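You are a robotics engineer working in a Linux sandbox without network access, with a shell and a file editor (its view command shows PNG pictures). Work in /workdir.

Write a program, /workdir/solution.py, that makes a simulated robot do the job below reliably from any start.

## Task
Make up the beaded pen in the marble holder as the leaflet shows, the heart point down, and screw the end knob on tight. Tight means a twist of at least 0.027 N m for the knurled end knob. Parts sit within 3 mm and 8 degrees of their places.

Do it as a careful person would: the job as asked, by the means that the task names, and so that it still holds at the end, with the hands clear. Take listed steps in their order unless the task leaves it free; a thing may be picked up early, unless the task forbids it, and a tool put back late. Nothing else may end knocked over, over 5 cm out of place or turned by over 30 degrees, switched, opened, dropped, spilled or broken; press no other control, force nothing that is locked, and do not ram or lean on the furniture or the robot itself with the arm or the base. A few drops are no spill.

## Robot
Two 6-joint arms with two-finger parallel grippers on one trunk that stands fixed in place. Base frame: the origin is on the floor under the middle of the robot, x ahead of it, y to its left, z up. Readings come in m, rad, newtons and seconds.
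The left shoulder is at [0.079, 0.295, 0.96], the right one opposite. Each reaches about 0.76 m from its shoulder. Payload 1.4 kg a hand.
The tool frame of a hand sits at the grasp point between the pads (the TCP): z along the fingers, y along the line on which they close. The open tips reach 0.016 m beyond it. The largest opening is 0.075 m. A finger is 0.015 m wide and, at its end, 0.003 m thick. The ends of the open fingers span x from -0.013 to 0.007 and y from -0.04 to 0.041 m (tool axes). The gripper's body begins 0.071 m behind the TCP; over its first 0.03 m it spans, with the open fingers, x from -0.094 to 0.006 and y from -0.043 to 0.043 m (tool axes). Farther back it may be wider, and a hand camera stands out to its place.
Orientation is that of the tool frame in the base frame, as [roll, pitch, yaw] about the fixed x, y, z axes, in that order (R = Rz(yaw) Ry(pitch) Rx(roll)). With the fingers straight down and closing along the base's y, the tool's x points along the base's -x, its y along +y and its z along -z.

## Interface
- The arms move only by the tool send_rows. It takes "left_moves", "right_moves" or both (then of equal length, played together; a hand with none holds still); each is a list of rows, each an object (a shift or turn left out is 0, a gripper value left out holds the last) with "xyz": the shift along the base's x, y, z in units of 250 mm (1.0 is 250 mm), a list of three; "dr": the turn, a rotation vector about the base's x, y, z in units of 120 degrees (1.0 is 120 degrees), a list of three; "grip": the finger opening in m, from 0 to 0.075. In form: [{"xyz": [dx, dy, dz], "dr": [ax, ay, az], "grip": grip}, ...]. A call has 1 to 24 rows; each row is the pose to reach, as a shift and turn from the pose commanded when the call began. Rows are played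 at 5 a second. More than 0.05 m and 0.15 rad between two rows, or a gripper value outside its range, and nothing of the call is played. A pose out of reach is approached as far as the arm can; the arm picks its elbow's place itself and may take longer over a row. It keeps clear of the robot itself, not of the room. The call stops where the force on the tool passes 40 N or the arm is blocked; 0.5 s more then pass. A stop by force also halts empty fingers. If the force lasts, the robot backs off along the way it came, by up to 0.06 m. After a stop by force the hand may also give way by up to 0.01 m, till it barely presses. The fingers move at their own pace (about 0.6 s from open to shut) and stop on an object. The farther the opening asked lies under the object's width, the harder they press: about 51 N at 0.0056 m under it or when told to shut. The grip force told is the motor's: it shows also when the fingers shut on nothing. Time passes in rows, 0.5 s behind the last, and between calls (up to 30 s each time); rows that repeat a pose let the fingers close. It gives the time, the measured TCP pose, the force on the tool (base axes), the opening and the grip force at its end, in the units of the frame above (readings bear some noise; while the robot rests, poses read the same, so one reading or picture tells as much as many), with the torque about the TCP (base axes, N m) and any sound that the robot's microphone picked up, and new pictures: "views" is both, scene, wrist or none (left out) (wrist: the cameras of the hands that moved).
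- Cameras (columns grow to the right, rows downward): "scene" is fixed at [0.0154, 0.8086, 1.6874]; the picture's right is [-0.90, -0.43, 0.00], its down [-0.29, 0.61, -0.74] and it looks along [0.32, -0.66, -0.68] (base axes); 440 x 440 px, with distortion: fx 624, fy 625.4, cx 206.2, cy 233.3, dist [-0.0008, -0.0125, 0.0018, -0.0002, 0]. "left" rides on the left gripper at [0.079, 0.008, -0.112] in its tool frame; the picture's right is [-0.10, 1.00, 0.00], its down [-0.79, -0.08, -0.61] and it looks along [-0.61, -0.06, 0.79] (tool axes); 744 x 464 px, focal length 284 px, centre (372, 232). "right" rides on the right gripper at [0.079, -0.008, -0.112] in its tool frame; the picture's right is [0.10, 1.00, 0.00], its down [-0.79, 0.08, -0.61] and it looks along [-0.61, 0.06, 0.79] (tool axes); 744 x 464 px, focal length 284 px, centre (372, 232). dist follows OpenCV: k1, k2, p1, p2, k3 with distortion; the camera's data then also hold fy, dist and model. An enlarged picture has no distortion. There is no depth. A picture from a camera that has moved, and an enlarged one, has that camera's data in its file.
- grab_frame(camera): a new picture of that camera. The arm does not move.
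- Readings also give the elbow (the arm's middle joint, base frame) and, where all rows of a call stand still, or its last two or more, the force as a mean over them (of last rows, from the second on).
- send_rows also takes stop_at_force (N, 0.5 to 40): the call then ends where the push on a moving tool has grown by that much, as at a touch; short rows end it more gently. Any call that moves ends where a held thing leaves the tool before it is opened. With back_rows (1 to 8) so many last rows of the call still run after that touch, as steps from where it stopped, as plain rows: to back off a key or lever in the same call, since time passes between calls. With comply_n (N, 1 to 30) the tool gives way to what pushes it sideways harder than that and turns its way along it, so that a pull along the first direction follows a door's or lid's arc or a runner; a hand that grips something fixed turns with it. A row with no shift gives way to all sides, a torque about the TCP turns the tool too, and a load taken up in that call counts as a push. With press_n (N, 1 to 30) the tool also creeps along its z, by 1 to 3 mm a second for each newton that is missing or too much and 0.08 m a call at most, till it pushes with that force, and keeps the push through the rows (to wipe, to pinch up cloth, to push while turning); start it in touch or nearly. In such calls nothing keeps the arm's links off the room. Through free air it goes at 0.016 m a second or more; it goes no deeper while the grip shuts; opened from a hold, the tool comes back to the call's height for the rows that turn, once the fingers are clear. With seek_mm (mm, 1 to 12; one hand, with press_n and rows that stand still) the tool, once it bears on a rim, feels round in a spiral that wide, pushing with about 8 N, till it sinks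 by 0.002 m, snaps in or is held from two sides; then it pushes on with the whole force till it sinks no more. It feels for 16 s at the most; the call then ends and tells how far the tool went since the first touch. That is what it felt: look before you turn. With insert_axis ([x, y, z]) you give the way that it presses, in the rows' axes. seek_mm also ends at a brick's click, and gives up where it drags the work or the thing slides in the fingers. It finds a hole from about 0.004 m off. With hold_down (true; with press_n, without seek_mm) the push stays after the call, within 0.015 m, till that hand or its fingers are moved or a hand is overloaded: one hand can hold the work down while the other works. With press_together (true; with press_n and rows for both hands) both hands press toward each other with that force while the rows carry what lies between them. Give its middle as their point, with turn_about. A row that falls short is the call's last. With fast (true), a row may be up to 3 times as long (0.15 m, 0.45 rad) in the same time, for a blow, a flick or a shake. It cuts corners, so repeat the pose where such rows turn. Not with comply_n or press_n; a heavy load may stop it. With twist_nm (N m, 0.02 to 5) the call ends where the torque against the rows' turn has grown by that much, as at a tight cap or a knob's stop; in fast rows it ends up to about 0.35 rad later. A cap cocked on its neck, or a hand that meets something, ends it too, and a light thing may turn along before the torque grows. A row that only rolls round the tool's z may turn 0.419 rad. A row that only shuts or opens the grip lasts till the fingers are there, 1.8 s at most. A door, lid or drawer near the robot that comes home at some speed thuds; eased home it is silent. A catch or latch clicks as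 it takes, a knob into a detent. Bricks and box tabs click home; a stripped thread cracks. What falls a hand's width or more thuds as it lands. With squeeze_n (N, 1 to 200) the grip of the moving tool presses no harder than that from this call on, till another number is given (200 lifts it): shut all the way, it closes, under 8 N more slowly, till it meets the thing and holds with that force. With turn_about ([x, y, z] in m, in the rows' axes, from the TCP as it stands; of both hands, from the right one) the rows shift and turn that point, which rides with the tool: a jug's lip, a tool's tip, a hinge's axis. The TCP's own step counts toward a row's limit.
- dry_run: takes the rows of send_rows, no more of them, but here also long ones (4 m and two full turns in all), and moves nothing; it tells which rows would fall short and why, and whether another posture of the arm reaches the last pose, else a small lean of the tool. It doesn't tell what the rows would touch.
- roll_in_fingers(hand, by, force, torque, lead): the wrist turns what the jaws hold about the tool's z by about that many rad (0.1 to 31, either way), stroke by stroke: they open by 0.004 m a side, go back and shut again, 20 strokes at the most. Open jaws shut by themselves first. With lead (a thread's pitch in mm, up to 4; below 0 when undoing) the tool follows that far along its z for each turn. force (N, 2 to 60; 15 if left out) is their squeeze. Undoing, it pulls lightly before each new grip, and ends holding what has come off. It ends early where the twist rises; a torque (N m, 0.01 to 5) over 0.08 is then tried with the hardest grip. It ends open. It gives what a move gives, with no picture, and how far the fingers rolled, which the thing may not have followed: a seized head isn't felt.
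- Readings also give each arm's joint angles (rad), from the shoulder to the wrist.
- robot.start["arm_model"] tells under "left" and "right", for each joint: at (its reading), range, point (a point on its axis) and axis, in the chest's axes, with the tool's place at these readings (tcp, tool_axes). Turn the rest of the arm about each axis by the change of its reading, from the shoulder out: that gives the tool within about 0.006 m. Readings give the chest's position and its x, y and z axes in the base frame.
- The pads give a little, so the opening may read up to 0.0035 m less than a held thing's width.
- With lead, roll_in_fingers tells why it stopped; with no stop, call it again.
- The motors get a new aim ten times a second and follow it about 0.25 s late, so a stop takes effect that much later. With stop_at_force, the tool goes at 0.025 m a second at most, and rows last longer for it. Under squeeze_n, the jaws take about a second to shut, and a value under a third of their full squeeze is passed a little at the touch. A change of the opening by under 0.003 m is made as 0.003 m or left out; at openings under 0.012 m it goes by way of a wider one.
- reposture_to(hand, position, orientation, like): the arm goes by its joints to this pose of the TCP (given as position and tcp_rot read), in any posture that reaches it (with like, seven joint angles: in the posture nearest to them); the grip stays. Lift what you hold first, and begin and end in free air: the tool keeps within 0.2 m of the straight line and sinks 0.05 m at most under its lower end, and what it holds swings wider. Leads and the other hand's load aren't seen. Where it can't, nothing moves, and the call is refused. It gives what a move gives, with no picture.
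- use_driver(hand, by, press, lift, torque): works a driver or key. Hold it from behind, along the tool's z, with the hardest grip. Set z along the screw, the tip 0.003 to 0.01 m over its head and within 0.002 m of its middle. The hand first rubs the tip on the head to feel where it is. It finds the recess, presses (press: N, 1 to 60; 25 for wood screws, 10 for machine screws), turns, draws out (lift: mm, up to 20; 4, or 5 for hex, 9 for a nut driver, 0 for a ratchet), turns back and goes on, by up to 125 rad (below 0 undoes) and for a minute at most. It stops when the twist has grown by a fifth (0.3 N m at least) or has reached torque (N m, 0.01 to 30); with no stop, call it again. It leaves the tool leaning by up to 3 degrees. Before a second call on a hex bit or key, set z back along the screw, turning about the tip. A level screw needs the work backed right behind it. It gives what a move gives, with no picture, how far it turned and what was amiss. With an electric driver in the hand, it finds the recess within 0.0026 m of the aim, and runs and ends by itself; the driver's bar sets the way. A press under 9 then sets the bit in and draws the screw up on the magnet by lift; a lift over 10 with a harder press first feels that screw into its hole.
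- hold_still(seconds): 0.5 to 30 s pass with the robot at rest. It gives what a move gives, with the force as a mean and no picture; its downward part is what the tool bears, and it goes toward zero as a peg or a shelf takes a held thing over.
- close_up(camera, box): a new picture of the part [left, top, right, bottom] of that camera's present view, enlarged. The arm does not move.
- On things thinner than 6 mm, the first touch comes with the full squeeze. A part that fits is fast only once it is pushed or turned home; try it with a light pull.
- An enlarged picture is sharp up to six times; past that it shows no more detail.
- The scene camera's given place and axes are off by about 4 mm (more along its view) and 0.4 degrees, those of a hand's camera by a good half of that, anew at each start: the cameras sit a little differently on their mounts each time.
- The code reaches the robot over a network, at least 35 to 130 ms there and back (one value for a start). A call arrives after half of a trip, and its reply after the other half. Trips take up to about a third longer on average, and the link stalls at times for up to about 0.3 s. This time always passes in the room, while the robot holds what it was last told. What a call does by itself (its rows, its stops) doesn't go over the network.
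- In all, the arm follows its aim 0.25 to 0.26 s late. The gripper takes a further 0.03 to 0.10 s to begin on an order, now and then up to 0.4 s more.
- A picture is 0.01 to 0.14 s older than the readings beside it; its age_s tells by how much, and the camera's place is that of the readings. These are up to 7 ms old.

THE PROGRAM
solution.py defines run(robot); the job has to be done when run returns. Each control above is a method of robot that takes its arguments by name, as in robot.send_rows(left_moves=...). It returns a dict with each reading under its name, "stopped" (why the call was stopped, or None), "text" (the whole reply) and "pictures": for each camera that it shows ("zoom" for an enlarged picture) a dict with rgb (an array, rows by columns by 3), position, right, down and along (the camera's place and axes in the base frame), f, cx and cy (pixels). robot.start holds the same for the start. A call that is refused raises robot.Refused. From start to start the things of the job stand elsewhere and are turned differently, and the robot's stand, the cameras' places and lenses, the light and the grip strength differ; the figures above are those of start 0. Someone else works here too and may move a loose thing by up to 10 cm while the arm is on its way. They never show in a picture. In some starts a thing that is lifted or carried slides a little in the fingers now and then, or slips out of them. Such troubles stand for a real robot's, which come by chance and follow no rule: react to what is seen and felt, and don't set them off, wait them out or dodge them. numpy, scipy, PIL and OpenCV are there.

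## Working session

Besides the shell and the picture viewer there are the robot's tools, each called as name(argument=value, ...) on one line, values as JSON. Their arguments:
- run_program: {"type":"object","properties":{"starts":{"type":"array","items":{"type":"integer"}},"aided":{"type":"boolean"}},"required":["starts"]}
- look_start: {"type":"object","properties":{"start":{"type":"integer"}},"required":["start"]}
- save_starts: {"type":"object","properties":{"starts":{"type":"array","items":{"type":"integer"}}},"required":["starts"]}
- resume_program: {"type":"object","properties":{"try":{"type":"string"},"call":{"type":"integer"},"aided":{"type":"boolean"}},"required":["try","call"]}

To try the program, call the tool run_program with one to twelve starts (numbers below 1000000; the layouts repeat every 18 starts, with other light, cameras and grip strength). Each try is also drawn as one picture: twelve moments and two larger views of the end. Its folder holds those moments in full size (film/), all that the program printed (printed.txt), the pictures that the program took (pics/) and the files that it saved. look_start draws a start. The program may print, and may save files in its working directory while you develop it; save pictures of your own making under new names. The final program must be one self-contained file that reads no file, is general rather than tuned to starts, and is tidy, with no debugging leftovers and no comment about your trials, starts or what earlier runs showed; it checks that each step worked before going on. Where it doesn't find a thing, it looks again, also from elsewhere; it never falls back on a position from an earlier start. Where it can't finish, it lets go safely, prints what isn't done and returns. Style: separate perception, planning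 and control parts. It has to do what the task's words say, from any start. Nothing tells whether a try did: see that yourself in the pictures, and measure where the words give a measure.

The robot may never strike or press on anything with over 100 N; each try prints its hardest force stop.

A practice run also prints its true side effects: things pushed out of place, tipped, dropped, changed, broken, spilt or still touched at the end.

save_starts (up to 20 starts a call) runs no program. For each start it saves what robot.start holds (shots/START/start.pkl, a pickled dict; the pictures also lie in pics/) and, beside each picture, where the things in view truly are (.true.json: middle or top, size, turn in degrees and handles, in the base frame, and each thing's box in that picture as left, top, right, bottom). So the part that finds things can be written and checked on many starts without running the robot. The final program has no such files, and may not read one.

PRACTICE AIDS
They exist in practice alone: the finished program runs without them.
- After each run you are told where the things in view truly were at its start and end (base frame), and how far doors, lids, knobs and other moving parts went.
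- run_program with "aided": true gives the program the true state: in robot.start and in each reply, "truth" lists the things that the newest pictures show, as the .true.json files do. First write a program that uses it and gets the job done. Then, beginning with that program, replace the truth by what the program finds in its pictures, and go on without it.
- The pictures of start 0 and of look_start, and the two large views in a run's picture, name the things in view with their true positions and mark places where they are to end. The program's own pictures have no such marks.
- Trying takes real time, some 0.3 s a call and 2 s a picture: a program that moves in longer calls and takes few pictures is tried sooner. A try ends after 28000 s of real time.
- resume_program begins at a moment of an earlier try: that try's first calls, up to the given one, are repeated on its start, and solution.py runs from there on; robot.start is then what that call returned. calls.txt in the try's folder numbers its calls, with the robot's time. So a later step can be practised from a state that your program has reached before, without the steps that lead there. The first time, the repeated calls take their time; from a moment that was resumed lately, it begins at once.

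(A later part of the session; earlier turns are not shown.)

```bash
cd /workdir; cat src/20_calib.py src/30_fit.py
```

```text
# =============================================================================
# Perception: cameras and self-calibration
# =============================================================================


class ArmModel:
    """Where an arm and its camera truly are, given the joint readings."""

    MASSES = np.array([0.0, 0.0, 1.1, 0.95, 0.4, 0.7])          # kg, lumped at the joints
    SOFTNESS = np.array([0.0, 0.5, 0.0, 7.5, 6.5, 0.0]) * 1e-3  # rad per N m behind the motors

    def __init__(self, start, side):
        self.side = side
        self.chain = Chain(start, side)
        picture = start["pictures"][side]
        axes = rot(rotvec(np.array([picture["right"], picture["down"], picture["along"]]).T))
        self.mount_place = self.chain.tool.T @ (picture["position"] - self.chain.tcp)
        self.mount_axes = self.chain.tool.T @ axes
        self.lens = (picture["f"], np.array([picture["cx"], picture["cy"]]))
        self.picture_size = np.array(picture["rgb"].shape[1::-1])
        self.offsets = np.zeros(6)
        self.shift = np.zeros(3)
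        self.white = np.zeros(2)        # the chroma of grey in this camera

    def errors(self, joints):
        """How far the joints stand from their readings: fixed offsets, and sag under the arm's weight."""
        _, R, points, axes = self.chain.forward(joints)
        centres = points.copy()
        centres[..., 5, :] += 0.04 * R[..., 2]
        levers = np.triu(np.tile(self.MASSES, (6, 1)))
        moments = levers @ centres - levers.sum(1)[:, None] * points
        return self.offsets + self.SOFTNESS * np.sum(axes * np.cross(moments, -9.8 * UP), -1)

    def forward(self, joints):
        p, R, points, axes = self.chain.forward(joints + self.errors(joints))
        return p + self.shift, R, points + self.shift, axes

    def pose(self, joints):
        return self.forward(joints)[:2]

    def joints_for(self, p, R, seed=None):
        """Readings at which the tool truly has this pose, and whether they can be reached."""
        q, reached = self.chain.inverse(p - self.shift, R, None if seed is None else seed + self.offsets)
        q = q - self.errors(q - self.offsets)
        limits = self.chain.limits
        return q, reached & np.all((q > limits[:, 0] + 0.03) & (q < limits[:, 1] - 0.03), -1)

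    def camera(self, p, R):
        return p + R @ self.mount_place, R @ self.mount_axes


class View:
    """A picture of a hand camera. Pixel centres lie at half-integer coordinates."""

    def __init__(self, model, joints, opening, picture=None, other_hand=None):
        self.model, self.joints, self.opening, self.other_hand = model, np.array(joints), opening, other_hand
        if picture is None:
            self.rgb, (self.f, self.centre), self.size = None, model.lens, model.picture_size
        else:
            self.rgb, self.f = picture["rgb"], picture["f"]
            self.centre = np.array([picture["cx"], picture["cy"]])
            self.size = np.array(self.rgb.shape[1::-1])
        self.update()

    def update(self):
        self.tcp, self.tool = self.model.pose(self.joints)
        self.place, self.axes = self.model.camera(self.tcp, self.tool)
        self.hands = [(self.tcp, self.tool, self.opening)] + ([self.other_hand] if self.other_hand else [])
        self.cache = {}

    def displaced(self, by):
        """The same picture, taken to be from a place that far off."""
        view = copy.copy(self)
        view.place = self.place + by
        return view

    def depth(self, points):
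        return (np.asarray(points) - self.place) @ self.axes[:, 2]

    def project(self, points):
        local = (np.asarray(points) - self.place) @ self.axes
        return local[..., :2] / np.maximum(local[..., 2:], 1e-3) * self.f + self.centre

    def ray(self, pixels):
        flat = (np.asarray(pixels) - self.centre) / self.f
        return unit(np.concatenate([flat, np.ones_like(flat[..., :1])], -1) @ self.axes.T)

    def at_height(self, pixels, z):
        rays = self.ray(pixels)
        return self.place + rays * (z - self.place[2]) / np.minimum(rays[..., 2:], -1e-3)

    def inside(self, pixels, margin=0):
        return np.all((pixels >= margin) & (pixels < self.size - margin), -1)

    def sample(self, image, pixels):
        """Interpolated values of an image at an array (rows by columns) of pixel coordinates."""
        grid = (np.asarray(pixels) - 0.5).astype(np.float32)
        return cv2.remap(image, grid, None, cv2.INTER_LINEAR, borderMode=cv2.BORDER_REPLICATE)


def match_features(views):
    """Pixel pairs that show the same point, as (first view, second view, pixels, pixels)."""
    sift = cv2.SIFT_create(nfeatures=1200, contrastThreshold=0.02)
    found = []
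    for view in views:
        points, descriptors = sift.detectAndCompute(cv2.cvtColor(view.rgb, cv2.COLOR_RGB2GRAY), None)
        found.append((np.array([k.pt for k in points]) + 0.25, descriptors))
    matches = []
    for i, j in itertools.combinations(range(len(views)), 2):
        if min(len(found[i][0]), len(found[j][0])) < 12:
            continue
        ours, theirs = found[i][1], found[j][1]
        distances = np.sum(ours ** 2, 1)[:, None] + np.sum(theirs ** 2, 1) - 2 * ours @ theirs.T
        best_two = np.partition(distances, 1, axis=1)[:, :2]
        first, second = found[i][0], found[j][0][distances.argmin(1)]
        moved = norm(first - second) > 6                # the gripper stands still in its own camera
        keep = moved & (best_two[:, 0] < 0.5 * best_two[:, 1])
        if keep.sum() < 15:
            continue
        first, second = first[keep], second[keep]
        _, inliers = cv2.findFundamentalMat(first, second, cv2.FM_RANSAC, 1.5, 0.99, 300)
        if inliers is not None and inliers.sum() >= 14:
            keep = inliers.ravel() > 0
            matches.append((i, j, first[keep], second[keep]))
    return matches


def view_twists(view):
    """World twists (shift, turn) of a camera for a change of each joint, of its mount and of the arm's place."""
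    _, R, points, axes = view.model.forward(view.joints)
    joints = np.hstack([np.cross(points, axes), axes])
    shifts = np.hstack([R.T, np.zeros((3, 3))])
    turns = np.hstack([np.cross(view.place, R.T), R.T])
    return np.vstack([joints, shifts, turns, np.eye(3, 6)]).T


def ray_miss(place_a, rays_a, place_b, rays_b):
    """The angle by which paired rays of two cameras fail to meet."""
    base = place_b - place_a
    across_a, across_b = np.cross(base, rays_a), np.cross(base, rays_b)
    return np.sum(across_a * rays_b, -1) / np.sqrt(np.sum(across_a ** 2 + across_b ** 2, -1) + 1e-6)


def calibrate(models, views, matches):
    """Fit each arm's joint offsets, place and camera mount so that matched rays meet.

    Each view also gets a small joint error of its own. Returns the median miss in pixels.
    """
    arm_spread = np.r_[0.003, 0.02, 0.02, [0.07] * 3, [0.002] * 3, [0.004] * 3, 0.02, 0.005, 0.005]
    spread = np.r_[np.tile(arm_spread, len(models)), np.full(6 * len(views), 0.0009)]
    per_arm = len(arm_spread)
    own = per_arm * len(models)
    columns = [np.r_[per_arm * models.index(v.model) + np.arange(per_arm), own + 6 * i + np.arange(6)]
               for i, v in enumerate(views)]
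    mounts = [(m.mount_place, m.mount_axes) for m in models]
    readings = [v.joints for v in views]
    nudge = 1e-6
    shifts, turns = nudge * np.eye(7, 3, -1), rot(nudge * np.eye(7, 3, -4))
    x = np.zeros(len(spread))
    for scale in (30, 20, 12, 8, 5, 3, 2, 1.5, 1, 0.7, 0.5, 0.5, 0.4, 0.4, 0.4, 0.4):
        twists = [np.hstack([t, t[:, :6]]) for t in map(view_twists, views)]
        normal, gradient, misses = np.diag(spread ** -2.0), x / spread ** 2, []
        for i, j, first, second in matches:
            a, b = views[i], views[j]
            nudged = a.f * ray_miss((turns @ a.place + shifts)[:, None], a.ray(first) @ turns.transpose(0, 2, 1),
                                    b.place, b.ray(second))
            miss, slope = nudged[0], (nudged[1:] - nudged[0]) / nudge
            weight = 1 / (1 + (miss / scale) ** 2) / max(scale, 1.0) ** 2
            relative = np.zeros((6, len(x)))
            relative[:, columns[i]] += twists[i]
            relative[:, columns[j]] -= twists[j]
            normal += relative.T @ ((slope * weight) @ slope.T) @ relative
            gradient += relative.T @ (slope @ (miss * weight))
            misses.append(np.abs(miss))
        x -= np.linalg.solve(normal, gradient)
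        for k, (model, (place, axes)) in enumerate(zip(models, mounts)):
            model.offsets, shift, turn, model.shift = np.split(x[per_arm * k:per_arm * (k + 1)].copy(), [6, 9, 12])
            model.mount_place, model.mount_axes = place + shift, rot(turn) @ axes
        for i, view in enumerate(views):
            view.joints = readings[i] + x[own + 6 * i:own + 6 * i + 6]
            view.update()
    return float(np.median(np.concatenate(misses)))


def triangulate_features(views, matches):
    """The places of those matched features whose rays meet at a useful angle."""
    cloud = [np.zeros((0, 3))]
    for i, j, first, second in matches:
        a, b = views[i], views[j]
        d1, d2, base = a.ray(first), b.ray(second), b.place - a.place
        across = np.cross(d1, d2)
        sine = np.maximum(norm(across), 1e-6)
        along = np.sum(np.cross(base, d2) * across, 1) / sine ** 2
        good = (sine > 0.15) & (np.abs(across @ base) / sine < 0.001) & (along > 0.1)
        cloud.append(a.place + d1[good] * along[good, None])
    return np.vstack(cloud)
# =============================================================================
# Perception: fitting a part's outline
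# =============================================================================

CHROMAS = {"purple": (0.20, -0.38), "green": (-0.36, 0.22), "red": (1.0, -0.22), "pink": (0.45, -0.15),
           "wood": (0.25, 0.40)}


def chroma(rgb):
    """Log ratios red to green and green to blue, which shading leaves alone."""
    logs = np.log(np.asarray(rgb, np.float32) + 10)
    return logs[..., :2] - logs[..., 1:]


def likeness(view, colour):
    """For each pixel, from 0 to 1, how much it has the colour."""
    if colour == "dark" and colour not in view.cache:
        view.cache[colour] = np.clip(np.log(160 / (view.rgb.max(2).astype(np.float32) + 1)), 0, 1.2)
    if colour not in view.cache:
        warm, yellow = np.moveaxis(chroma(view.rgb) - view.model.white, -1, 0)
        if colour == "gold":
            value = (yellow - 0.33 - 1.5 * np.maximum(np.abs(warm - 0.22) - 0.15, 0)) / 0.35
        else:
            x, y = np.array(CHROMAS[colour]) / np.sum(np.square(CHROMAS[colour]))
            along, across = x * warm + y * yellow, np.abs(x * yellow - y * warm)
            value = (along - 1.2 * np.maximum(across - 0.15, 0) - 0.2) / 0.5
            if colour == "pink":
                value = np.minimum(value, (2.0 - along) / 0.4)
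        value = np.clip(value, 0, 1).astype(np.float32)
        view.cache[colour] = with_glints(view, value) if colour == "gold" else value
    return view.cache[colour]


def with_glints(view, metal):
    """The likeness of a metal, with the narrow white glints on it filled in."""
    def disc(angle):
        return cv2.getStructuringElement(cv2.MORPH_ELLIPSE, (int(angle * view.f) | 1,) * 2)

    glints = cv2.morphologyEx((view.rgb[..., :2].min(2) > 235).astype(np.uint8), cv2.MORPH_TOPHAT, disc(0.016))
    beside = cv2.dilate((metal > 0.6).astype(np.uint8), disc(0.026))
    return cv2.morphologyEx(np.maximum(metal, glints & beside), cv2.MORPH_CLOSE, disc(0.006))


def hidden(view, points, solids):
    """Whether one of the convex solids, given by their face planes, lies between the camera and each point."""
    covered = np.zeros(len(points), bool)
    for planes in solids:
        start = planes[:, :3] @ view.place + planes[:, 3]
        rate = (points - view.place) @ planes[:, :3].T
        crossing = -start / np.where(np.abs(rate) < 1e-9, 1e-9, rate)
        enters = np.where(rate < 0, crossing, 0).max(1)
        leaves = np.where(rate >= 0, crossing, 1).min(1)
        covered |= np.maximum(enters, 0) < np.minimum(leaves, 1)
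    return covered


def hand_solids(view):
    """Face planes of the hands as they stood when the picture was taken, a little enlarged."""
    if "hands" not in view.cache:
        view.cache["hands"] = [ConvexHull(p + piece @ R.T).equations - [0, 0, 0, margin]
                               for (p, R, opening), margin in zip(view.hands, (0.0007, 0.0015))
                               for piece in hand_pieces(opening)]
    return view.cache["hands"]


def outline(view, pieces, p, R):
    """Samples along the visible outline of each piece: colour, points, pixels and outward normals.

    A piece without a colour only hides others.
    """
    placed = [p + points @ R.T for _, points in pieces]
    distances = [norm(points.mean(0) - view.place) for points in placed]
    rims = []
    for points in placed:
        pixels = view.project(points)
        order = cv2.convexHull(pixels.astype(np.float32), returnPoints=False).ravel()
        sides = np.roll(pixels[order], -1, 0) - pixels[order]
        rims.append((points[order], pixels[order], sides, unit(sides[:, ::-1] * [1, -1])))
    samples = []
    for k, ((colour, _), (corners, pixels, sides, normals)) in enumerate(zip(pieces, rims)):
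        if colour is None:
            continue
        ends = np.r_[0, np.cumsum(norm(sides))]
        count = int(np.clip(ends[-1] / 4, 24, 500))
        at = (np.arange(count) + 0.5) / count * ends[-1]
        side = np.clip(np.searchsorted(ends, at) - 1, 0, len(sides) - 1)
        share = ((at - ends[side]) / np.maximum(np.diff(ends)[side], 1e-9))[:, None]
        points = corners[side] + share * (np.roll(corners, -1, 0) - corners)[side]
        seen = view.project(points)
        keep = view.inside(seen, 3) & (view.depth(points) > 0.03)
        for other, (_, other_pixels, _, other_normals) in enumerate(rims):
            if other != k and (pieces[other][0] == colour or distances[other] < distances[k]):
                keep &= (seen @ other_normals.T - np.sum(other_pixels * other_normals, 1)).max(1) > 1.0
        keep[keep] = ~hidden(view, points[keep], hand_solids(view))
        if keep.any():
            samples.append((colour, points[keep], seen[keep], normals[side][keep]))
    return samples


def bulk_in_sight(view, part):
    """How well the visible outline of a held part fixes it sideways, even if it sits a little deeper in the fingers."""
    deeper = part.p - 0.002 * view.other_hand[1][:, 2]
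    sideways = unit(view.project(deeper + 0.001 * np.cross(view.place - deeper, UP)) - view.project(deeper))
    facing = np.concatenate([[0.0]] + [normals @ sideways for *_, normals in outline(view, part.kind.pieces, deeper, part.R)])
    return np.sum(facing ** 2) ** 0.5 + 0.5 * min(np.sum(facing.clip(0) ** 2), np.sum(facing.clip(None, 0) ** 2)) ** 0.5 \
        + 0.1 * min(len(facing), 24)


def find_steps(view, image, pixels, normals, reach, window):
    """Along each normal: how far off the image falls most clearly, and by how much. Lengths are in pixels."""
    step = max(0.5, min(reach, window) / 6)
    half, span = int(np.ceil(reach / step)), max(2, int(round(window / step)))
    offsets = (np.arange(-half - span, half + span) + 0.5) * step
    values = view.sample(image, pixels[:, None] + offsets[:, None] * normals[:, None])
    sums = np.hstack([np.zeros((len(values), 1)), np.cumsum(values, 1)])
    falls = (2 * sums[:, span:-span] - sums[:, :-2 * span] - sums[:, 2 * span:]) / span
    places = np.arange(-half, half + 1) * step
    best = np.clip(np.argmax(falls * (1 - 0.4 * (places / places[-1]) ** 2), 1), 1, 2 * half - 1)
    before, peak, after = (falls[np.arange(len(falls)), best + k] for k in (-1, 0, 1))
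    between = np.clip(0.5 * (after - before) / np.maximum(2 * peak - before - after, 1e-3), -1, 1)
    return places[best] + between * step, peak


def best_displacement(view, pieces, p, R, reach):
    """The camera's displacement, within about reach, at which the outline finds most of its colour edge."""
    scale = view.f / max(view.depth(p), 0.05)
    steps = np.arange(-reach, reach + 1e-6, 0.0005) * scale
    shifts = np.stack(np.meshgrid(steps, steps), -1).reshape(-1, 1, 2)
    scores, count = np.zeros(len(shifts)), 0
    for colour, _, pixels, normals in outline(view, pieces, p, R):
        image = cv2.GaussianBlur(likeness(view, colour), None, 0.0003 * scale)
        every = max(1, len(pixels) // 40)
        inner, outer = (view.sample(image, shifts + (pixels + side * 0.0006 * scale * normals)[::every])
                        for side in (-1, 1))
        scores += every * np.clip(inner - 2 * outer, -0.2, 0.5).sum(1)
        count += len(pixels)
    shift = shifts[np.argmax(scores - 0.04 * count * (norm(shifts[:, 0]) / steps[-1]) ** 2), 0]
    return p - view.place - norm(p - view.place) * view.ray(view.project(p) + shift)


def spill(view, pieces, p, R):
    """The share of the outline beyond which the part's colour goes on."""
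    beyond = [view.sample(likeness(view, colour),
                          (pixels + 0.0015 * view.f / view.depth(points)[:, None] * normals)[None])[0] > 0.5
              for colour, points, pixels, normals in outline(view, pieces, p, R)]
    return float(np.mean(np.concatenate(beyond))) if beyond else 0.0


@dataclass
class Fit:
    p: np.ndarray
    R: np.ndarray
    support: float          # share of the visible outline that the pictures bear out
    supports: list          # the same for each picture
    views: list             # the pictures, displaced so that they agree


def information(axes, spread):
    """Information matrix of a vector that is known to these spreads along the given axes."""
    return axes @ np.diag(np.broadcast_to(spread, 3) ** -2.0) @ axes.T


def spread_about(axes, shift, turn):
    """Information matrix of a pose that is known to these shifts and turns along the given axes."""
    return block_diag(information(axes, shift), information(axes, turn))


def fit_outline(pieces, views, p, R, prior, reach=0.006, slack=0.001, anchor=None):
    """Move a guessed pose till the part's outline lies on its colour edges in all the pictures.

    prior is the guess's information matrix. Each camera may be out of place by about slack, and by more along its
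    line of sight to the anchor. Blur and shading may make the part look a little fatter or leaner in each picture.
    """
    guess_p, guess_R, swell = p, R, 0.0002
    flaws = np.array([(*best_displacement(view, pieces, p, R, reach), 0.0) for view in views])
    for view, spread in zip(views, np.broadcast_to(slack, len(views))):
        camera = (information(np.eye(3), spread) if anchor is None
                  else information(frame_around(anchor - view.place), [spread, spread, 0.004]))
        prior = block_diag(prior, camera, swell ** -2)
    for search in (0.002, 0.002, 0.0016, 0.0012, 0.001, 0.0008, 0.0008):
        normal, pull = prior.copy(), -prior @ np.r_[p - guess_p, rotvec(R @ guess_R.T), flaws.ravel()]
        agreeing, seen = np.zeros(len(views)), np.zeros(len(views))
        for k, view in enumerate(views):
            scale, moved = view.f / max(view.depth(p), 0.05), view.displaced(flaws[k, :3])
            for colour, points, _, normals in outline(view, pieces, p, R):
                pixels = moved.project(points) + flaws[k, 3] * scale * normals
                misses, falls = find_steps(view, likeness(view, colour), pixels, normals,
                                           max(search * scale, 2.5), max(0.0008 * scale, 1.5))
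                local = (points - moved.place) @ view.axes
                along = np.column_stack([normals, -np.sum(normals * local[:, :2], 1) / local[:, 2]])
                along = along @ view.axes.T * view.f / local[:, 2:]
                slopes = np.zeros((len(points), len(pull)))
                slopes[:, :6] = np.hstack([along, np.cross(points - p, along)])
                slopes[:, 6 + 4 * k:9 + 4 * k], slopes[:, 9 + 4 * k] = -along, scale
                tolerance = max(0.3 * search * scale, 1.0)
                weights = np.clip((falls - 0.15) / 0.4, 0, 1) / (1 + (misses / tolerance) ** 2) ** 2
                weights /= 5 * max(0.00015 * scale, 0.8) ** 2
                normal += (slopes.T * weights) @ slopes
                pull += slopes.T @ (weights * misses)
                agreeing[k] += np.sum((falls > 0.25) & (np.abs(misses) < max(0.0005 * scale, 1.3)))
                seen[k] += len(points)
        change = np.linalg.solve(normal, pull)
        p, R, flaws = p + change[:3], rot(change[3:6]) @ R, flaws + change[6:].reshape(-1, 4)
        flaws[:, 3] = np.clip(flaws[:, 3], -2 * swell, 2 * swell)
    supports = agreeing / np.maximum(seen, 12)
    support = float(np.average(supports, weights=np.minimum(seen, 30) + 1e-6))
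    return Fit(p, R, support, list(supports), [view.displaced(flaw[:3]) for view, flaw in zip(views, flaws)])
```

```bash
cd /workdir; cat src/32_survey.py src/35_locate.py
```

```text
# =============================================================================
# Perception: what stands where on the table
# =============================================================================

CELL = 0.002
GRID = np.stack(np.meshgrid(np.arange(0.16, 0.80, CELL), np.arange(-0.46, 0.56, CELL), indexing="ij"), -1)
TABLE_HEIGHTS = np.arange(0.70, 0.785, 0.007)


def uncovered(view, solids=()):
    """Mask of the picture without what the hands and the given point sets cover."""
    mask = np.ones(view.size[::-1], np.uint8)
    hands = [p + piece @ R.T for p, R, opening in view.hands for piece in hand_pieces(opening)]
    for points in hands + list(solids):
        points = points[view.depth(points) > 0.005]
        if len(points) > 2:
            corners = np.round(view.project(points)).clip(-4000, 4000).astype(np.int32)
            cv2.fillConvexPoly(mask, cv2.convexHull(corners), 0)
    return cv2.erode(mask, np.ones((7, 7))).astype(np.float32)


def overhead(view, image, z):
    """An image of the view, laid out on the grid as if all it shows lay at height z."""
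    to_world = np.column_stack([[0, CELL, 0], [CELL, 0, 0], np.r_[GRID[0, 0], z] - view.place])
    lens = np.array([[view.f, 0, view.centre[0] - 0.5], [0, view.f, view.centre[1] - 0.5], [0, 0, 1]])
    return cv2.warpPerspective(image, lens @ view.axes.T @ to_world, GRID.shape[1::-1],
                               flags=cv2.INTER_LINEAR | cv2.WARP_INVERSE_MAP)


class Mosaic:
    """Many views laid over each other on a level plane: only what lies at its height comes out sharp."""

    def __init__(self, views, solids=()):
        self.views = views
        self.masks = [uncovered(view, solids) * (view.ray(np.dstack(np.indices(view.size[::-1])[::-1]))[..., 2] < -0.1)
                      for view in views]

    def layers(self, images, z):
        for view, image, mask in zip(self.views, images, self.masks):
            yield overhead(view, image, z), overhead(view, mask, z)

    def mean(self, images, z):
        total, count = 0.0, 0.5
        for values, weights in self.layers(images, z):
            total, count = total + values * weights, count + weights
        return total / count

    def median(self, images, z):
        """Not a number where fewer than two views see the place."""
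        stack = np.sort([np.where(weights > 0.9, values, np.inf) for values, weights in self.layers(images, z)], 0)
        count = np.isfinite(stack).sum(0)
        return np.where(count > 1, np.take_along_axis(stack, np.maximum(count - 1, 0)[None] // 2, 0)[0], np.nan)

    def colour(self, name, z):
        return self.mean([likeness(view, name) for view in self.views], z)


def blur(image, metres):
    return cv2.GaussianBlur(image, None, metres / CELL)


def peaks(responses, heights, least, apart=0.012):
    """Places where a stack of grid images has its local maxima, strongest first, as (strength, point)."""
    responses = np.array(responses)
    best = responses.max(0)
    cells = np.argwhere((best == ndimage.maximum_filter(best, int(2 * apart / CELL))) & (best > least))
    found = [(float(best[i, j]), np.r_[GRID[i, j], heights[responses[:, i, j].argmax()]]) for i, j in cells]
    return sorted(found, key=lambda peak: -peak[0])


def balance_white(mosaic):
    """Take the table, which fills most of what lies under the hands, as grey."""
    for model in {view.model for view in mosaic.views}:
        samples = []
        for view, mask in zip(mosaic.views, mosaic.masks):
            if view.model is model:
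                rows, columns = np.nonzero(mask[::8, ::8])
                places = view.at_height(8 * np.column_stack([columns, rows]), TABLE_HEIGHTS.mean())
                central = (np.abs(places[:, 0] - 0.47) < 0.11) & (np.abs(places[:, 1] - 0.05) < 0.25)
                samples.append(chroma(cv2.blur(view.rgb, (5, 5))[::8, ::8][rows, columns][central]))
        samples = np.vstack(samples)
        model.white = np.median(samples, 0)
        for radius in (0.12, 0.06, 0.04):
            model.white = np.median(samples[norm(samples - model.white) < radius], 0)
    for view in mosaic.views:
        view.update()


def find_blobs(mosaic, colour, heights, least=0.07):
    """Bead-sized spots of a colour."""
    layers = [mosaic.colour(colour, z) for z in heights]
    return peaks([blur(layer, 0.004) - blur(layer, 0.011) for layer in layers], heights, least)


def find_sockets(mosaic, heights):
    """Small dark spots in the middle of an even, pale disc."""
    images = [np.log(view.rgb.mean(2, dtype=np.float32) + 10) for view in mosaic.views]
    images = [image - np.median(image) for image in images]
    radii = CELL * norm(np.dstack(np.indices((31, 31))) - 15.0)
    ring = ((radii > 0.011) & (radii < 0.030)).astype(np.float32)
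    ring /= ring.sum()
    responses = []
    for z in heights:
        layer = mosaic.mean(images, z)
        around = cv2.filter2D(layer, -1, ring)
        uneven = np.sqrt(np.maximum(cv2.filter2D(layer ** 2, -1, ring) - around ** 2, 0))
        responses.append(around - blur(layer, 0.002) - 2 * uneven + 0.5 * np.minimum(around, 0))
    return peaks(responses, heights, 0.05, apart=0.04)


def find_pink_bars(mosaic, heights):
    """Places and headings of pink bars as long as the barrel's body, most likely first."""
    angles = np.radians(np.arange(0, 180, 10))
    offsets = CELL * (np.dstack(np.indices((51, 51))) - 25.0)
    best, turned = [], []
    for z in heights:
        layer, responses = mosaic.colour("pink", z), []
        for angle in angles:
            along, across = (np.abs(offsets @ level(a)[:2]) for a in (angle, angle + np.pi / 2))
            bar = (along < 0.035) & (across < 0.005)
            around = (along < 0.048) & (across < 0.016) & ~((along < 0.036) & (across < 0.008))
            responses.append(cv2.filter2D(layer, -1, (bar / bar.sum() - 1.5 * around / around.sum()).astype(np.float32)))
        best.append(np.max(responses, 0))
        turned.append(angles[np.argmax(responses, 0)])
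    found = []
    for strength, point in peaks(best, heights, 0.12, apart=0.04):
        cell = np.round((point[:2] - GRID[0, 0]) / CELL).astype(int)
        found.append((strength, point, turned[np.argmin(np.abs(heights - point[2]))][tuple(cell)]))
    return found


def find_leaflets(cloud):
    """The leaning planes on which most of the high features lie."""
    points = cloud[(cloud[:, 2] > TABLE_HEIGHTS[-1]) & (norm(cloud[:, :2]) < 1.1)]
    random, walls = np.random.default_rng(0), []
    while len(points) >= 25 and len(walls) < 3:
        a, b, c = points[random.integers(len(points), size=(3, 1500))]
        normals = unit(np.cross(b - a, c - a))
        normals *= -np.sign(np.sum(normals[:, :2] * a[:, :2], 1, keepdims=True))
        near = np.abs(points @ normals.T - np.sum(normals * a, 1)) < 0.003
        votes = near.sum(0) * (normals[:, 2] > 0.15) * (normals[:, 2] < 0.6)
        if votes.max() < 25:
            break
        inliers = points[near[:, votes.argmax()]]
        middle = inliers.mean(0)
        normal = np.linalg.svd(inliers - middle, full_matrices=False)[2][2]
        normal *= np.sign(normal[2])
        along = unit(np.cross(normal, UP))
        low, high = np.percentile((inliers - middle) @ along, [1, 99])
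        if high - low > 0.08 and np.ptp(inliers[:, 2]) > 0.05:
            walls.append(Wall(middle + (low + high) / 2 * along, normal, (high - low) / 2 + 0.05))
        points = points[np.abs((points - middle) @ normal) > 0.012]
    return walls


def patches(mask, least_area):
    """A mask for each connected patch of a mask."""
    labels, count = ndimage.label(mask)
    sizes = np.bincount(labels.ravel())[1:] * CELL ** 2
    return [labels == k + 1 for k in range(count) if sizes[k] > least_area]


def footprint(points):
    """The smallest rectangle round level points: middle, heading of its long side, and size."""
    middle, size, angle = cv2.minAreaRect((points[:, :2] * 1000).astype(np.float32))
    return np.array(middle) / 1000, np.radians(angle + 90 * (size[1] > size[0])), np.sort(size)[::-1] / 1000


def without_specks(mask, metres):
    cells = int(metres / CELL) | 1
    return cv2.morphologyEx(mask.astype(np.uint8), cv2.MORPH_OPEN,
                            cv2.getStructuringElement(cv2.MORPH_ELLIPSE, (cells, cells))) > 0


def map_table(mosaic, table, walls):
    """Mask of the bare table on the grid, and blocks for the wooden and the tall things on it."""
    tints = np.array([chroma(cv2.blur(view.rgb, (3, 3))) - view.model.white for view in mosaic.views], np.float32)
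    brightness = [view.rgb.max(2).astype(np.float32) for view in mosaic.views]

    def tint_at(z):
        """The two chroma layers, and where they are seen and show the table's grey."""
        layers = [mosaic.median(np.ascontiguousarray(tints[..., k]), z) for k in (0, 1)]
        smooth = [blur(np.nan_to_num(layer), 0.002) for layer in layers]
        return *smooth, np.isfinite(layers[0]), (np.hypot(*smooth) < 0.055) & (mosaic.median(brightness, z) < 235)

    warm, yellow, seen, grey = tint_at(table + 0.005)
    cells = np.dstack([GRID, np.full(GRID.shape[:2], table)])
    before_walls = np.all([seen] + [wall.gap(cells) > 0 for wall in walls], 0)
    bare = without_specks(before_walls & grey, 0.010)
    labels, _ = ndimage.label(bare)
    bare = labels == np.bincount(labels[bare]).argmax()
    on_table = np.zeros(bare.shape, np.uint8)
    cv2.fillConvexPoly(on_table, cv2.convexHull(np.argwhere(bare)[:, ::-1].astype(np.int32)), 1)
    on_table = (cv2.erode(on_table, np.ones((5, 5))) > 0) & before_walls
    wood = on_table & (yellow > 0.2) & (warm > 0.1)
    blocks = []
    for patch in patches(without_specks(wood, 0.006), 0.0006):
        blocks += wooden_blocks(mosaic.views, GRID[patch], table)
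    pale = on_table & ~bare & ~ndimage.binary_dilation(wood, iterations=3)
    pale &= ~without_specks(tint_at(table + 0.022)[3], 0.010)       # less the table that its height hides
    for patch in patches(without_specks(pale, 0.040), 0.003):
        rim = ndimage.binary_dilation(patch, iterations=10) & ~ndimage.binary_dilation(patch, iterations=5)
        if np.mean(on_table[rim] | ~before_walls[rim]) < 0.75:      # floor that shows beyond the table's edge
            continue
        middle, yaw, size = footprint(GRID[patch])
        corners = box_points(*size, 0, 0)[:4] @ spin(yaw).T
        blocks.append(Block(middle + corners[:, :2], 0.009, table + DISPENSER_HEIGHT))
    return bare, blocks


def wooden_blocks(views, points, table):
    """The bead board with its pegs if the patch has that shape, else a block as high as the pen rest."""
    middle, yaw, size = footprint(points)
    if size[1] > 0.08:
        fit = fit_outline((("wood", BOARD),), views[::2], np.r_[middle, table], spin(yaw),
                          spread_about(np.eye(3), [0.01, 0.01, 0.002], [0.002, 0.002, 0.05]), slack=0.002)
        if fit.support > 0.4:
            slab, pegs = (fit.p + shape @ fit.R.T for shape in (BOARD[4:], BOARD_PEGS))
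            return [Block(slab, 0.0, slab[:, 2].mean())] + [Block(peg, 0.0025, peg[2]) for peg in pegs]
    corners = box_points(*size, 0, 0)[:4] @ spin(yaw).T
    return [Block(middle + corners[:, :2], 0.0, table + REST_HEIGHT)]


def clear_of(walls, found, by):
    return [item for item in found if all(wall.gap(item[1]) > by for wall in walls)]


def guess_table_height(mosaic, walls):
    """From where the coloured beads come out sharp; some may lie on the board."""
    feet = []
    for kind in (PURPLE, GREEN, HEART):
        blobs = clear_of(walls, find_blobs(mosaic, kind.colour, TABLE_HEIGHTS + kind.height / 2), 0.0)
        feet += [point[2] - kind.height / 2 for _, point in blobs[:1]]
    return float(np.median(feet)) if feet else float(TABLE_HEIGHTS.mean())


def find_holder(mosaic, table, walls, with_pen):
    """The socket's mouth, found by the pink barrel that stands in it or else as a dark spot; and whether the pen is in."""
    if with_pen:
        posts = clear_of(walls, find_blobs(mosaic, "pink", table + HOLDER_HEIGHT + np.array([0.015, 0.03]), 0.25), 0.03)
        if posts:
            return np.r_[posts[0][1][:2], table + HOLDER_HEIGHT], True
    sockets = clear_of(walls, find_sockets(mosaic, table + HOLDER_HEIGHT + np.arange(-0.012, 0.009, 0.004)), 0.035)
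    if not sockets:
        raise Setback("the marble holder is not to be seen")
    return sockets[0][1], False


def sight_parts(mosaic, scene):
    """Where the loose parts seem to lie, the likeliest of each colour first."""
    heights = scene.table + np.arange(0.002, 0.024, 0.005)
    tall = [block for block in scene.blocks if block.top > scene.table + HOLDER_HEIGHT]

    def on_table(found):
        return [item for item in clear_of(scene.walls, found, 0.0) if norm((item[1] - scene.holder)[:2]) > HOLDER_RADIUS]

    parts = []
    if not scene.pen:
        bars = on_table(find_pink_bars(mosaic, heights[1::3]))
        bars.sort(key=lambda bar: 0.4 * any(block.aside(bar[1]) < 0.01 for block in tall) - bar[0])
        parts += [Part(BARREL, point, spin(yaw) @ rot(ON_SIDE)) for _, point, yaw in bars[:2]]
    for kind, most in ((PURPLE, 2), (GREEN, 2), (HEART, 2), (KNOB, 6)):
        blobs = on_table(find_blobs(mosaic, kind.colour, heights, 0.12))[:most]
        parts += [Part(kind, point) for strength, point in blobs if strength > 0.45 * blobs[0][0]]
    return parts


def read_scene(views, walls, table=None, with_pen=False):
    """What the survey pictures show. The table's height is worked out unless it is given."""
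    mosaic = Mosaic(views)
    if table is None:
        balance_white(mosaic)
    holder, with_pen = find_holder(mosaic, table or guess_table_height(mosaic, walls), walls, with_pen)
    scene = Scene(table or holder[2] - HOLDER_HEIGHT, walls, holder=holder)
    solids = [holder + HOLDER]
    if with_pen:
        scene.pen = standing_pen(holder)
        solids.append(holder + turned_solid([(16, 0), (16, 140)]))
    mosaic = Mosaic(views, solids)
    scene.bare, scene.blocks = map_table(mosaic, scene.table, walls)
    scene.parts = sight_parts(mosaic, scene)
    return scene
# =============================================================================
# Perception: exact poses from enlarged pictures
# =============================================================================

FOUND = 0.45        # share of its outline that has to show for a part to count as seen


def shade(view, point, metres):
    """The picture's brightness on a log scale, smoothed over that much at the point's distance."""
    grey = np.log(view.rgb.mean(2, dtype=np.float32) + 10)
    return cv2.GaussianBlur(grey, None, max(metres * view.f / view.depth(point), 0.5))


def find_bore(views, centre):
    """The direction of a round bead's bore, from the dark mouths that show and those that fail to."""
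    k = np.arange(2500) + 0.5
    axes = level(k * 2.399963) * np.sqrt(1 - (k / len(k)) ** 2)[:, None] + (k / len(k))[:, None] * UP
    first = unit(np.cross(axes, [0.6, 0.8, 0.0]))
    angles = np.arange(10)[:, None] * np.pi / 5
    around = np.cos(angles) * first[:, None] + np.sin(angles) * np.cross(axes, first)[:, None]
    scores = np.zeros(len(axes))
    for view in views:
        toward, image = unit(view.place - centre), shade(view, centre, 0.0003)
        facing = axes @ toward
        ends = (axes * np.sign(facing)[:, None])[:, None]
        mouth = view.sample(image, view.project(centre + 0.006 * ends + 0.0011 * around)).mean(1)
        rim = view.sample(image, view.project(centre + 0.007 * ends + 0.0033 * around))
        contrast = np.clip(np.percentile(rim, 25, axis=1) - mouth, 0, 1.2)
        scores += np.clip((np.abs(facing) - 0.2) / 0.35, 0, 1) * (contrast - 0.15)
    weights = np.maximum(scores - scores.max() + 0.1, 0) * (np.abs(axes @ axes[scores.argmax()]) > 0.97)
    axis = np.linalg.eigh((axes.T * weights) @ axes)[1][:, -1]
    return axis * np.sign(axis[2] + 1e-9)


def lying_along(axis):
    """A part's frame with its bore along the axis and its y level."""
    return spin(heading(axis)) @ rot([0, angle_between(axis, UP), 0])


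def resting_guesses(sighting):
    """Each part that has the sighted colour, in each way in which it may lie."""
    if sighting.kind is BARREL:
        turned = [spin(end + nudge) @ sighting.R for end in (0, np.pi) for nudge in (-0.09, 0, 0.09)]
        return [(Part(BARREL, sighting.p - PINK_MIDDLE * R[:, 2], R), 0.05) for R in turned]
    return [(Part(kind, sighting.p, spin(np.radians(yaw)) @ rot(turn)), 0.2 if period else 0.001)
            for kind in (PURPLE, GREEN, HEART, SPACER, KNOB) if kind.colour == sighting.kind.colour
            for turn, period in kind.rests for yaw in range(0, period or 1, 30)]


def identify(views, sighting):
    """The part that enlarged pictures from different sides show at a sighted place, or None."""
    best, best_score = None, FOUND
    for guess, yaw_spread in resting_guesses(sighting):
        prior = spread_about(np.eye(3), 0.006, [0.015, 0.015, yaw_spread])
        fit = fit_outline(guess.kind.pieces, views, guess.p, guess.R, prior, reach=0.010, slack=0.0005)
        excess = max(spill(view, guess.kind.pieces, fit.p, fit.R) for view in fit.views)
        score = fit.support - excess + 0.03 * (guess.axis[2] > 0.99)
        if score > best_score and min(fit.supports) > 0.6 * FOUND:
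            best, best_score = (guess, fit), score
    if best is None:
        return None
    guess, fit = best
    R = spin(heading((fit.R @ guess.R.T)[:, 0])) @ guess.R
    if guess.kind.is_ball:
        axis = find_bore(fit.views, fit.p)
        R = np.eye(3) if axis[2] > np.cos(np.radians(25)) else lying_along(axis)
    return Part(guess.kind, fit.p, R, True)


def relocate(views, part):
    """A resting part's pose as the last picture shows it, with the earlier ones for depth; None if it is gone."""
    turning = not part.kind.is_ball and (part.axis[2] < 0.99 or part.kind is HEART)
    prior = spread_about(np.eye(3), 0.004, [0.002, 0.002, 0.05 if turning else 0.002])
    slack = [0.0007 if view.model is views[-1].model else 0.002 for view in views[:-1]] + [0.0001]
    fit = fit_outline(part.kind.pieces, views, part.p, part.R, prior, slack=slack)
    shown = fit.supports[-1] - spill(fit.views[-1], part.kind.pieces, fit.p, fit.R)
    return replace(part, p=fit.p, R=fit.R) if shown > 0.9 * FOUND else None


def socket_in(view, guess):
    """The ray to the socket's mouth and the heading of one of its flats, or None if it does not show."""
    def shifts_within(reach, step):
        steps = np.arange(-reach, reach + 1e-6, step) * view.f / view.depth(guess)
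        return np.stack(np.meshgrid(steps, steps), -1).reshape(-1, 1, 2)

    def values(points, shifts):
        return view.sample(image, view.project(guess + points.reshape(-1, 3)) + shifts)

    image, shifts = shade(view, guess, 0.0002), shifts_within(0.012, 0.0005)
    disc, ring = turned_solid([(1.5, -1.5), (3.5, -1.5)], 12), turned_solid([(9, 0), (11, 0)], 12)
    darkness = np.median(values(ring, shifts), 1) - values(disc, shifts).mean(1)
    if darkness.max() < 0.45:
        return None
    shifts, image = shifts[darkness.argmax()] + shifts_within(0.002, 0.0002), np.exp(image / 2)
    yaws, scores = np.radians(np.arange(0, 60, 2)), []
    for yaw in yaws:
        out, along = (level(yaw + start + np.arange(6) * np.pi / 3)[:, None] for start in (0, np.pi / 2))
        edges = np.array([apothem * (out + np.linspace(-0.45, 0.45, 6)[:, None] * along) + z * UP
                          for apothem, z in ((0.00525, -0.00155), (0.0068, 0.0))])
        steps = values(edges + 0.0003 * out, shifts) - values(edges - 0.0003 * out, shifts)
        scores.append(np.sqrt(np.abs(steps.reshape(len(shifts), 12, -1).mean(2))).sum(1))
    k, j = np.unravel_index(np.argmax(scores), (len(yaws), len(shifts)))
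    return view.ray(view.project(guess) + shifts[j, 0]), yaws[k]


def locate_socket(views, guess):
    """The socket's mouth and the heading of one of its flats, or None."""
    seen = [socket_in(view, guess) for view in views]
    if any(item is None for item in seen):
        return None
    rays, yaws = map(np.array, zip(*seen))
    return nearest_point(np.array([view.place for view in views]), rays), np.angle(np.exp(6j * yaws).sum()) / 6


def relocate_socket(views, guess):
    """The socket's mouth from flat views, in which its heading is hard to tell."""
    socket = locate_socket(views, guess)
    if socket is None or norm(socket[0] - guess) > 0.008:
        raise Setback("the holder is not where it stood")
    return socket[0]


def locate_load(views, load):
    """The held part, from the holding hand's picture and then the watching one's, and the pictures made to agree.

    The part may have slid along the pads, and turned about the line on which they close.
    """
    own, kind = views[0], load.kind
    part, pieces = load.part(own.tcp, own.tool), kind.pieces
    if kind.soft:
        squash = np.eye(3) - max(0.0, 1 - own.opening / load.width) * np.outer(load.turn[1], load.turn[1])
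        pieces = tuple((colour, points @ squash) for colour, points in pieces)

    def fit_turned(angle, slid):
        turn, pad = rot(angle * own.tool[:, 1]), own.tcp + PAD_DEPTHS[0] * own.tool[:, 2]
        prior = spread_about(own.tool, [slid, 0.0007, slid], 0.002 if kind.is_ball else [0.015, 25 * slid, 0.015])
        return fit_outline(pieces, views, pad + turn @ (part.p - pad), turn @ part.R, prior, 0.010, [0.0002, 0.003])

    fit = fit_turned(0.0, 0.002)
    if min(fit.supports) < 0.65:
        angles = np.radians([0] if kind.is_ball else np.arange(-3, 4) * (4 if kind is BARREL else 15))
        other = max((fit_turned(angle, 0.005) for angle in angles), key=lambda other: sum(other.supports))
        fit = other if sum(other.supports) > sum(fit.supports) + 0.2 else fit
    if min(fit.supports) < 0.7 * FOUND:
        raise Setback(f"the {kind.name} does not show between the fingers")
    return replace(part, p=fit.p, R=fit.R), fit.views


def locate_pen(views, pen, count, before=None, slack=0.00005):
    """The standing pen with so many beads on, and the pictures made to agree. before is a part over the rod's end."""
    def fit_from(guess):
        pieces = pen_pieces(count) + (((None, (before.points - guess.p) @ guess.R),) if before else ())
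        prior = spread_about(np.eye(3), 0.004, [0.025, 0.025, 0.002])
        return fit_outline(pieces, views, guess.p, guess.R, prior, 0.008, slack, before and before.p)

    upright = Part(BARREL, pen.at(MOUTH_LEVEL) - MOUTH_LEVEL * UP, turn_onto(pen.axis, UP) @ pen.R)
    fit = max(map(fit_from, (pen, upright)), key=lambda fit: fit.support)
    if min(fit.supports) < 0.6 * FOUND:
        raise Setback("the pen is not where it stood")
    return replace(pen, p=fit.p, R=fit.R), fit.views


def height_on_pen(views, pen, kind, expected):
    """How high in the barrel's frame a part of this kind sits on the rod, if it is near that height; else None."""
    prior = spread_about(pen.R, [0.0007, 0.0007, 0.004], [0.02, 0.02, 0.2 if kind is HEART else 0.002])
    fits = [fit_outline(kind.pieces, views, pen.at(expected), pen.R @ spin(np.radians(yaw)), prior, 0.005, 0.0003)
            for yaw in range(0, kind.rests[0][1] or 1, 30)]
    fit = max(fits, key=lambda fit: fit.support)
    offset = (fit.p - pen.p) @ pen.R
    return offset[2] if fit.support > FOUND and norm(offset[:2]) < 0.002 else None
```

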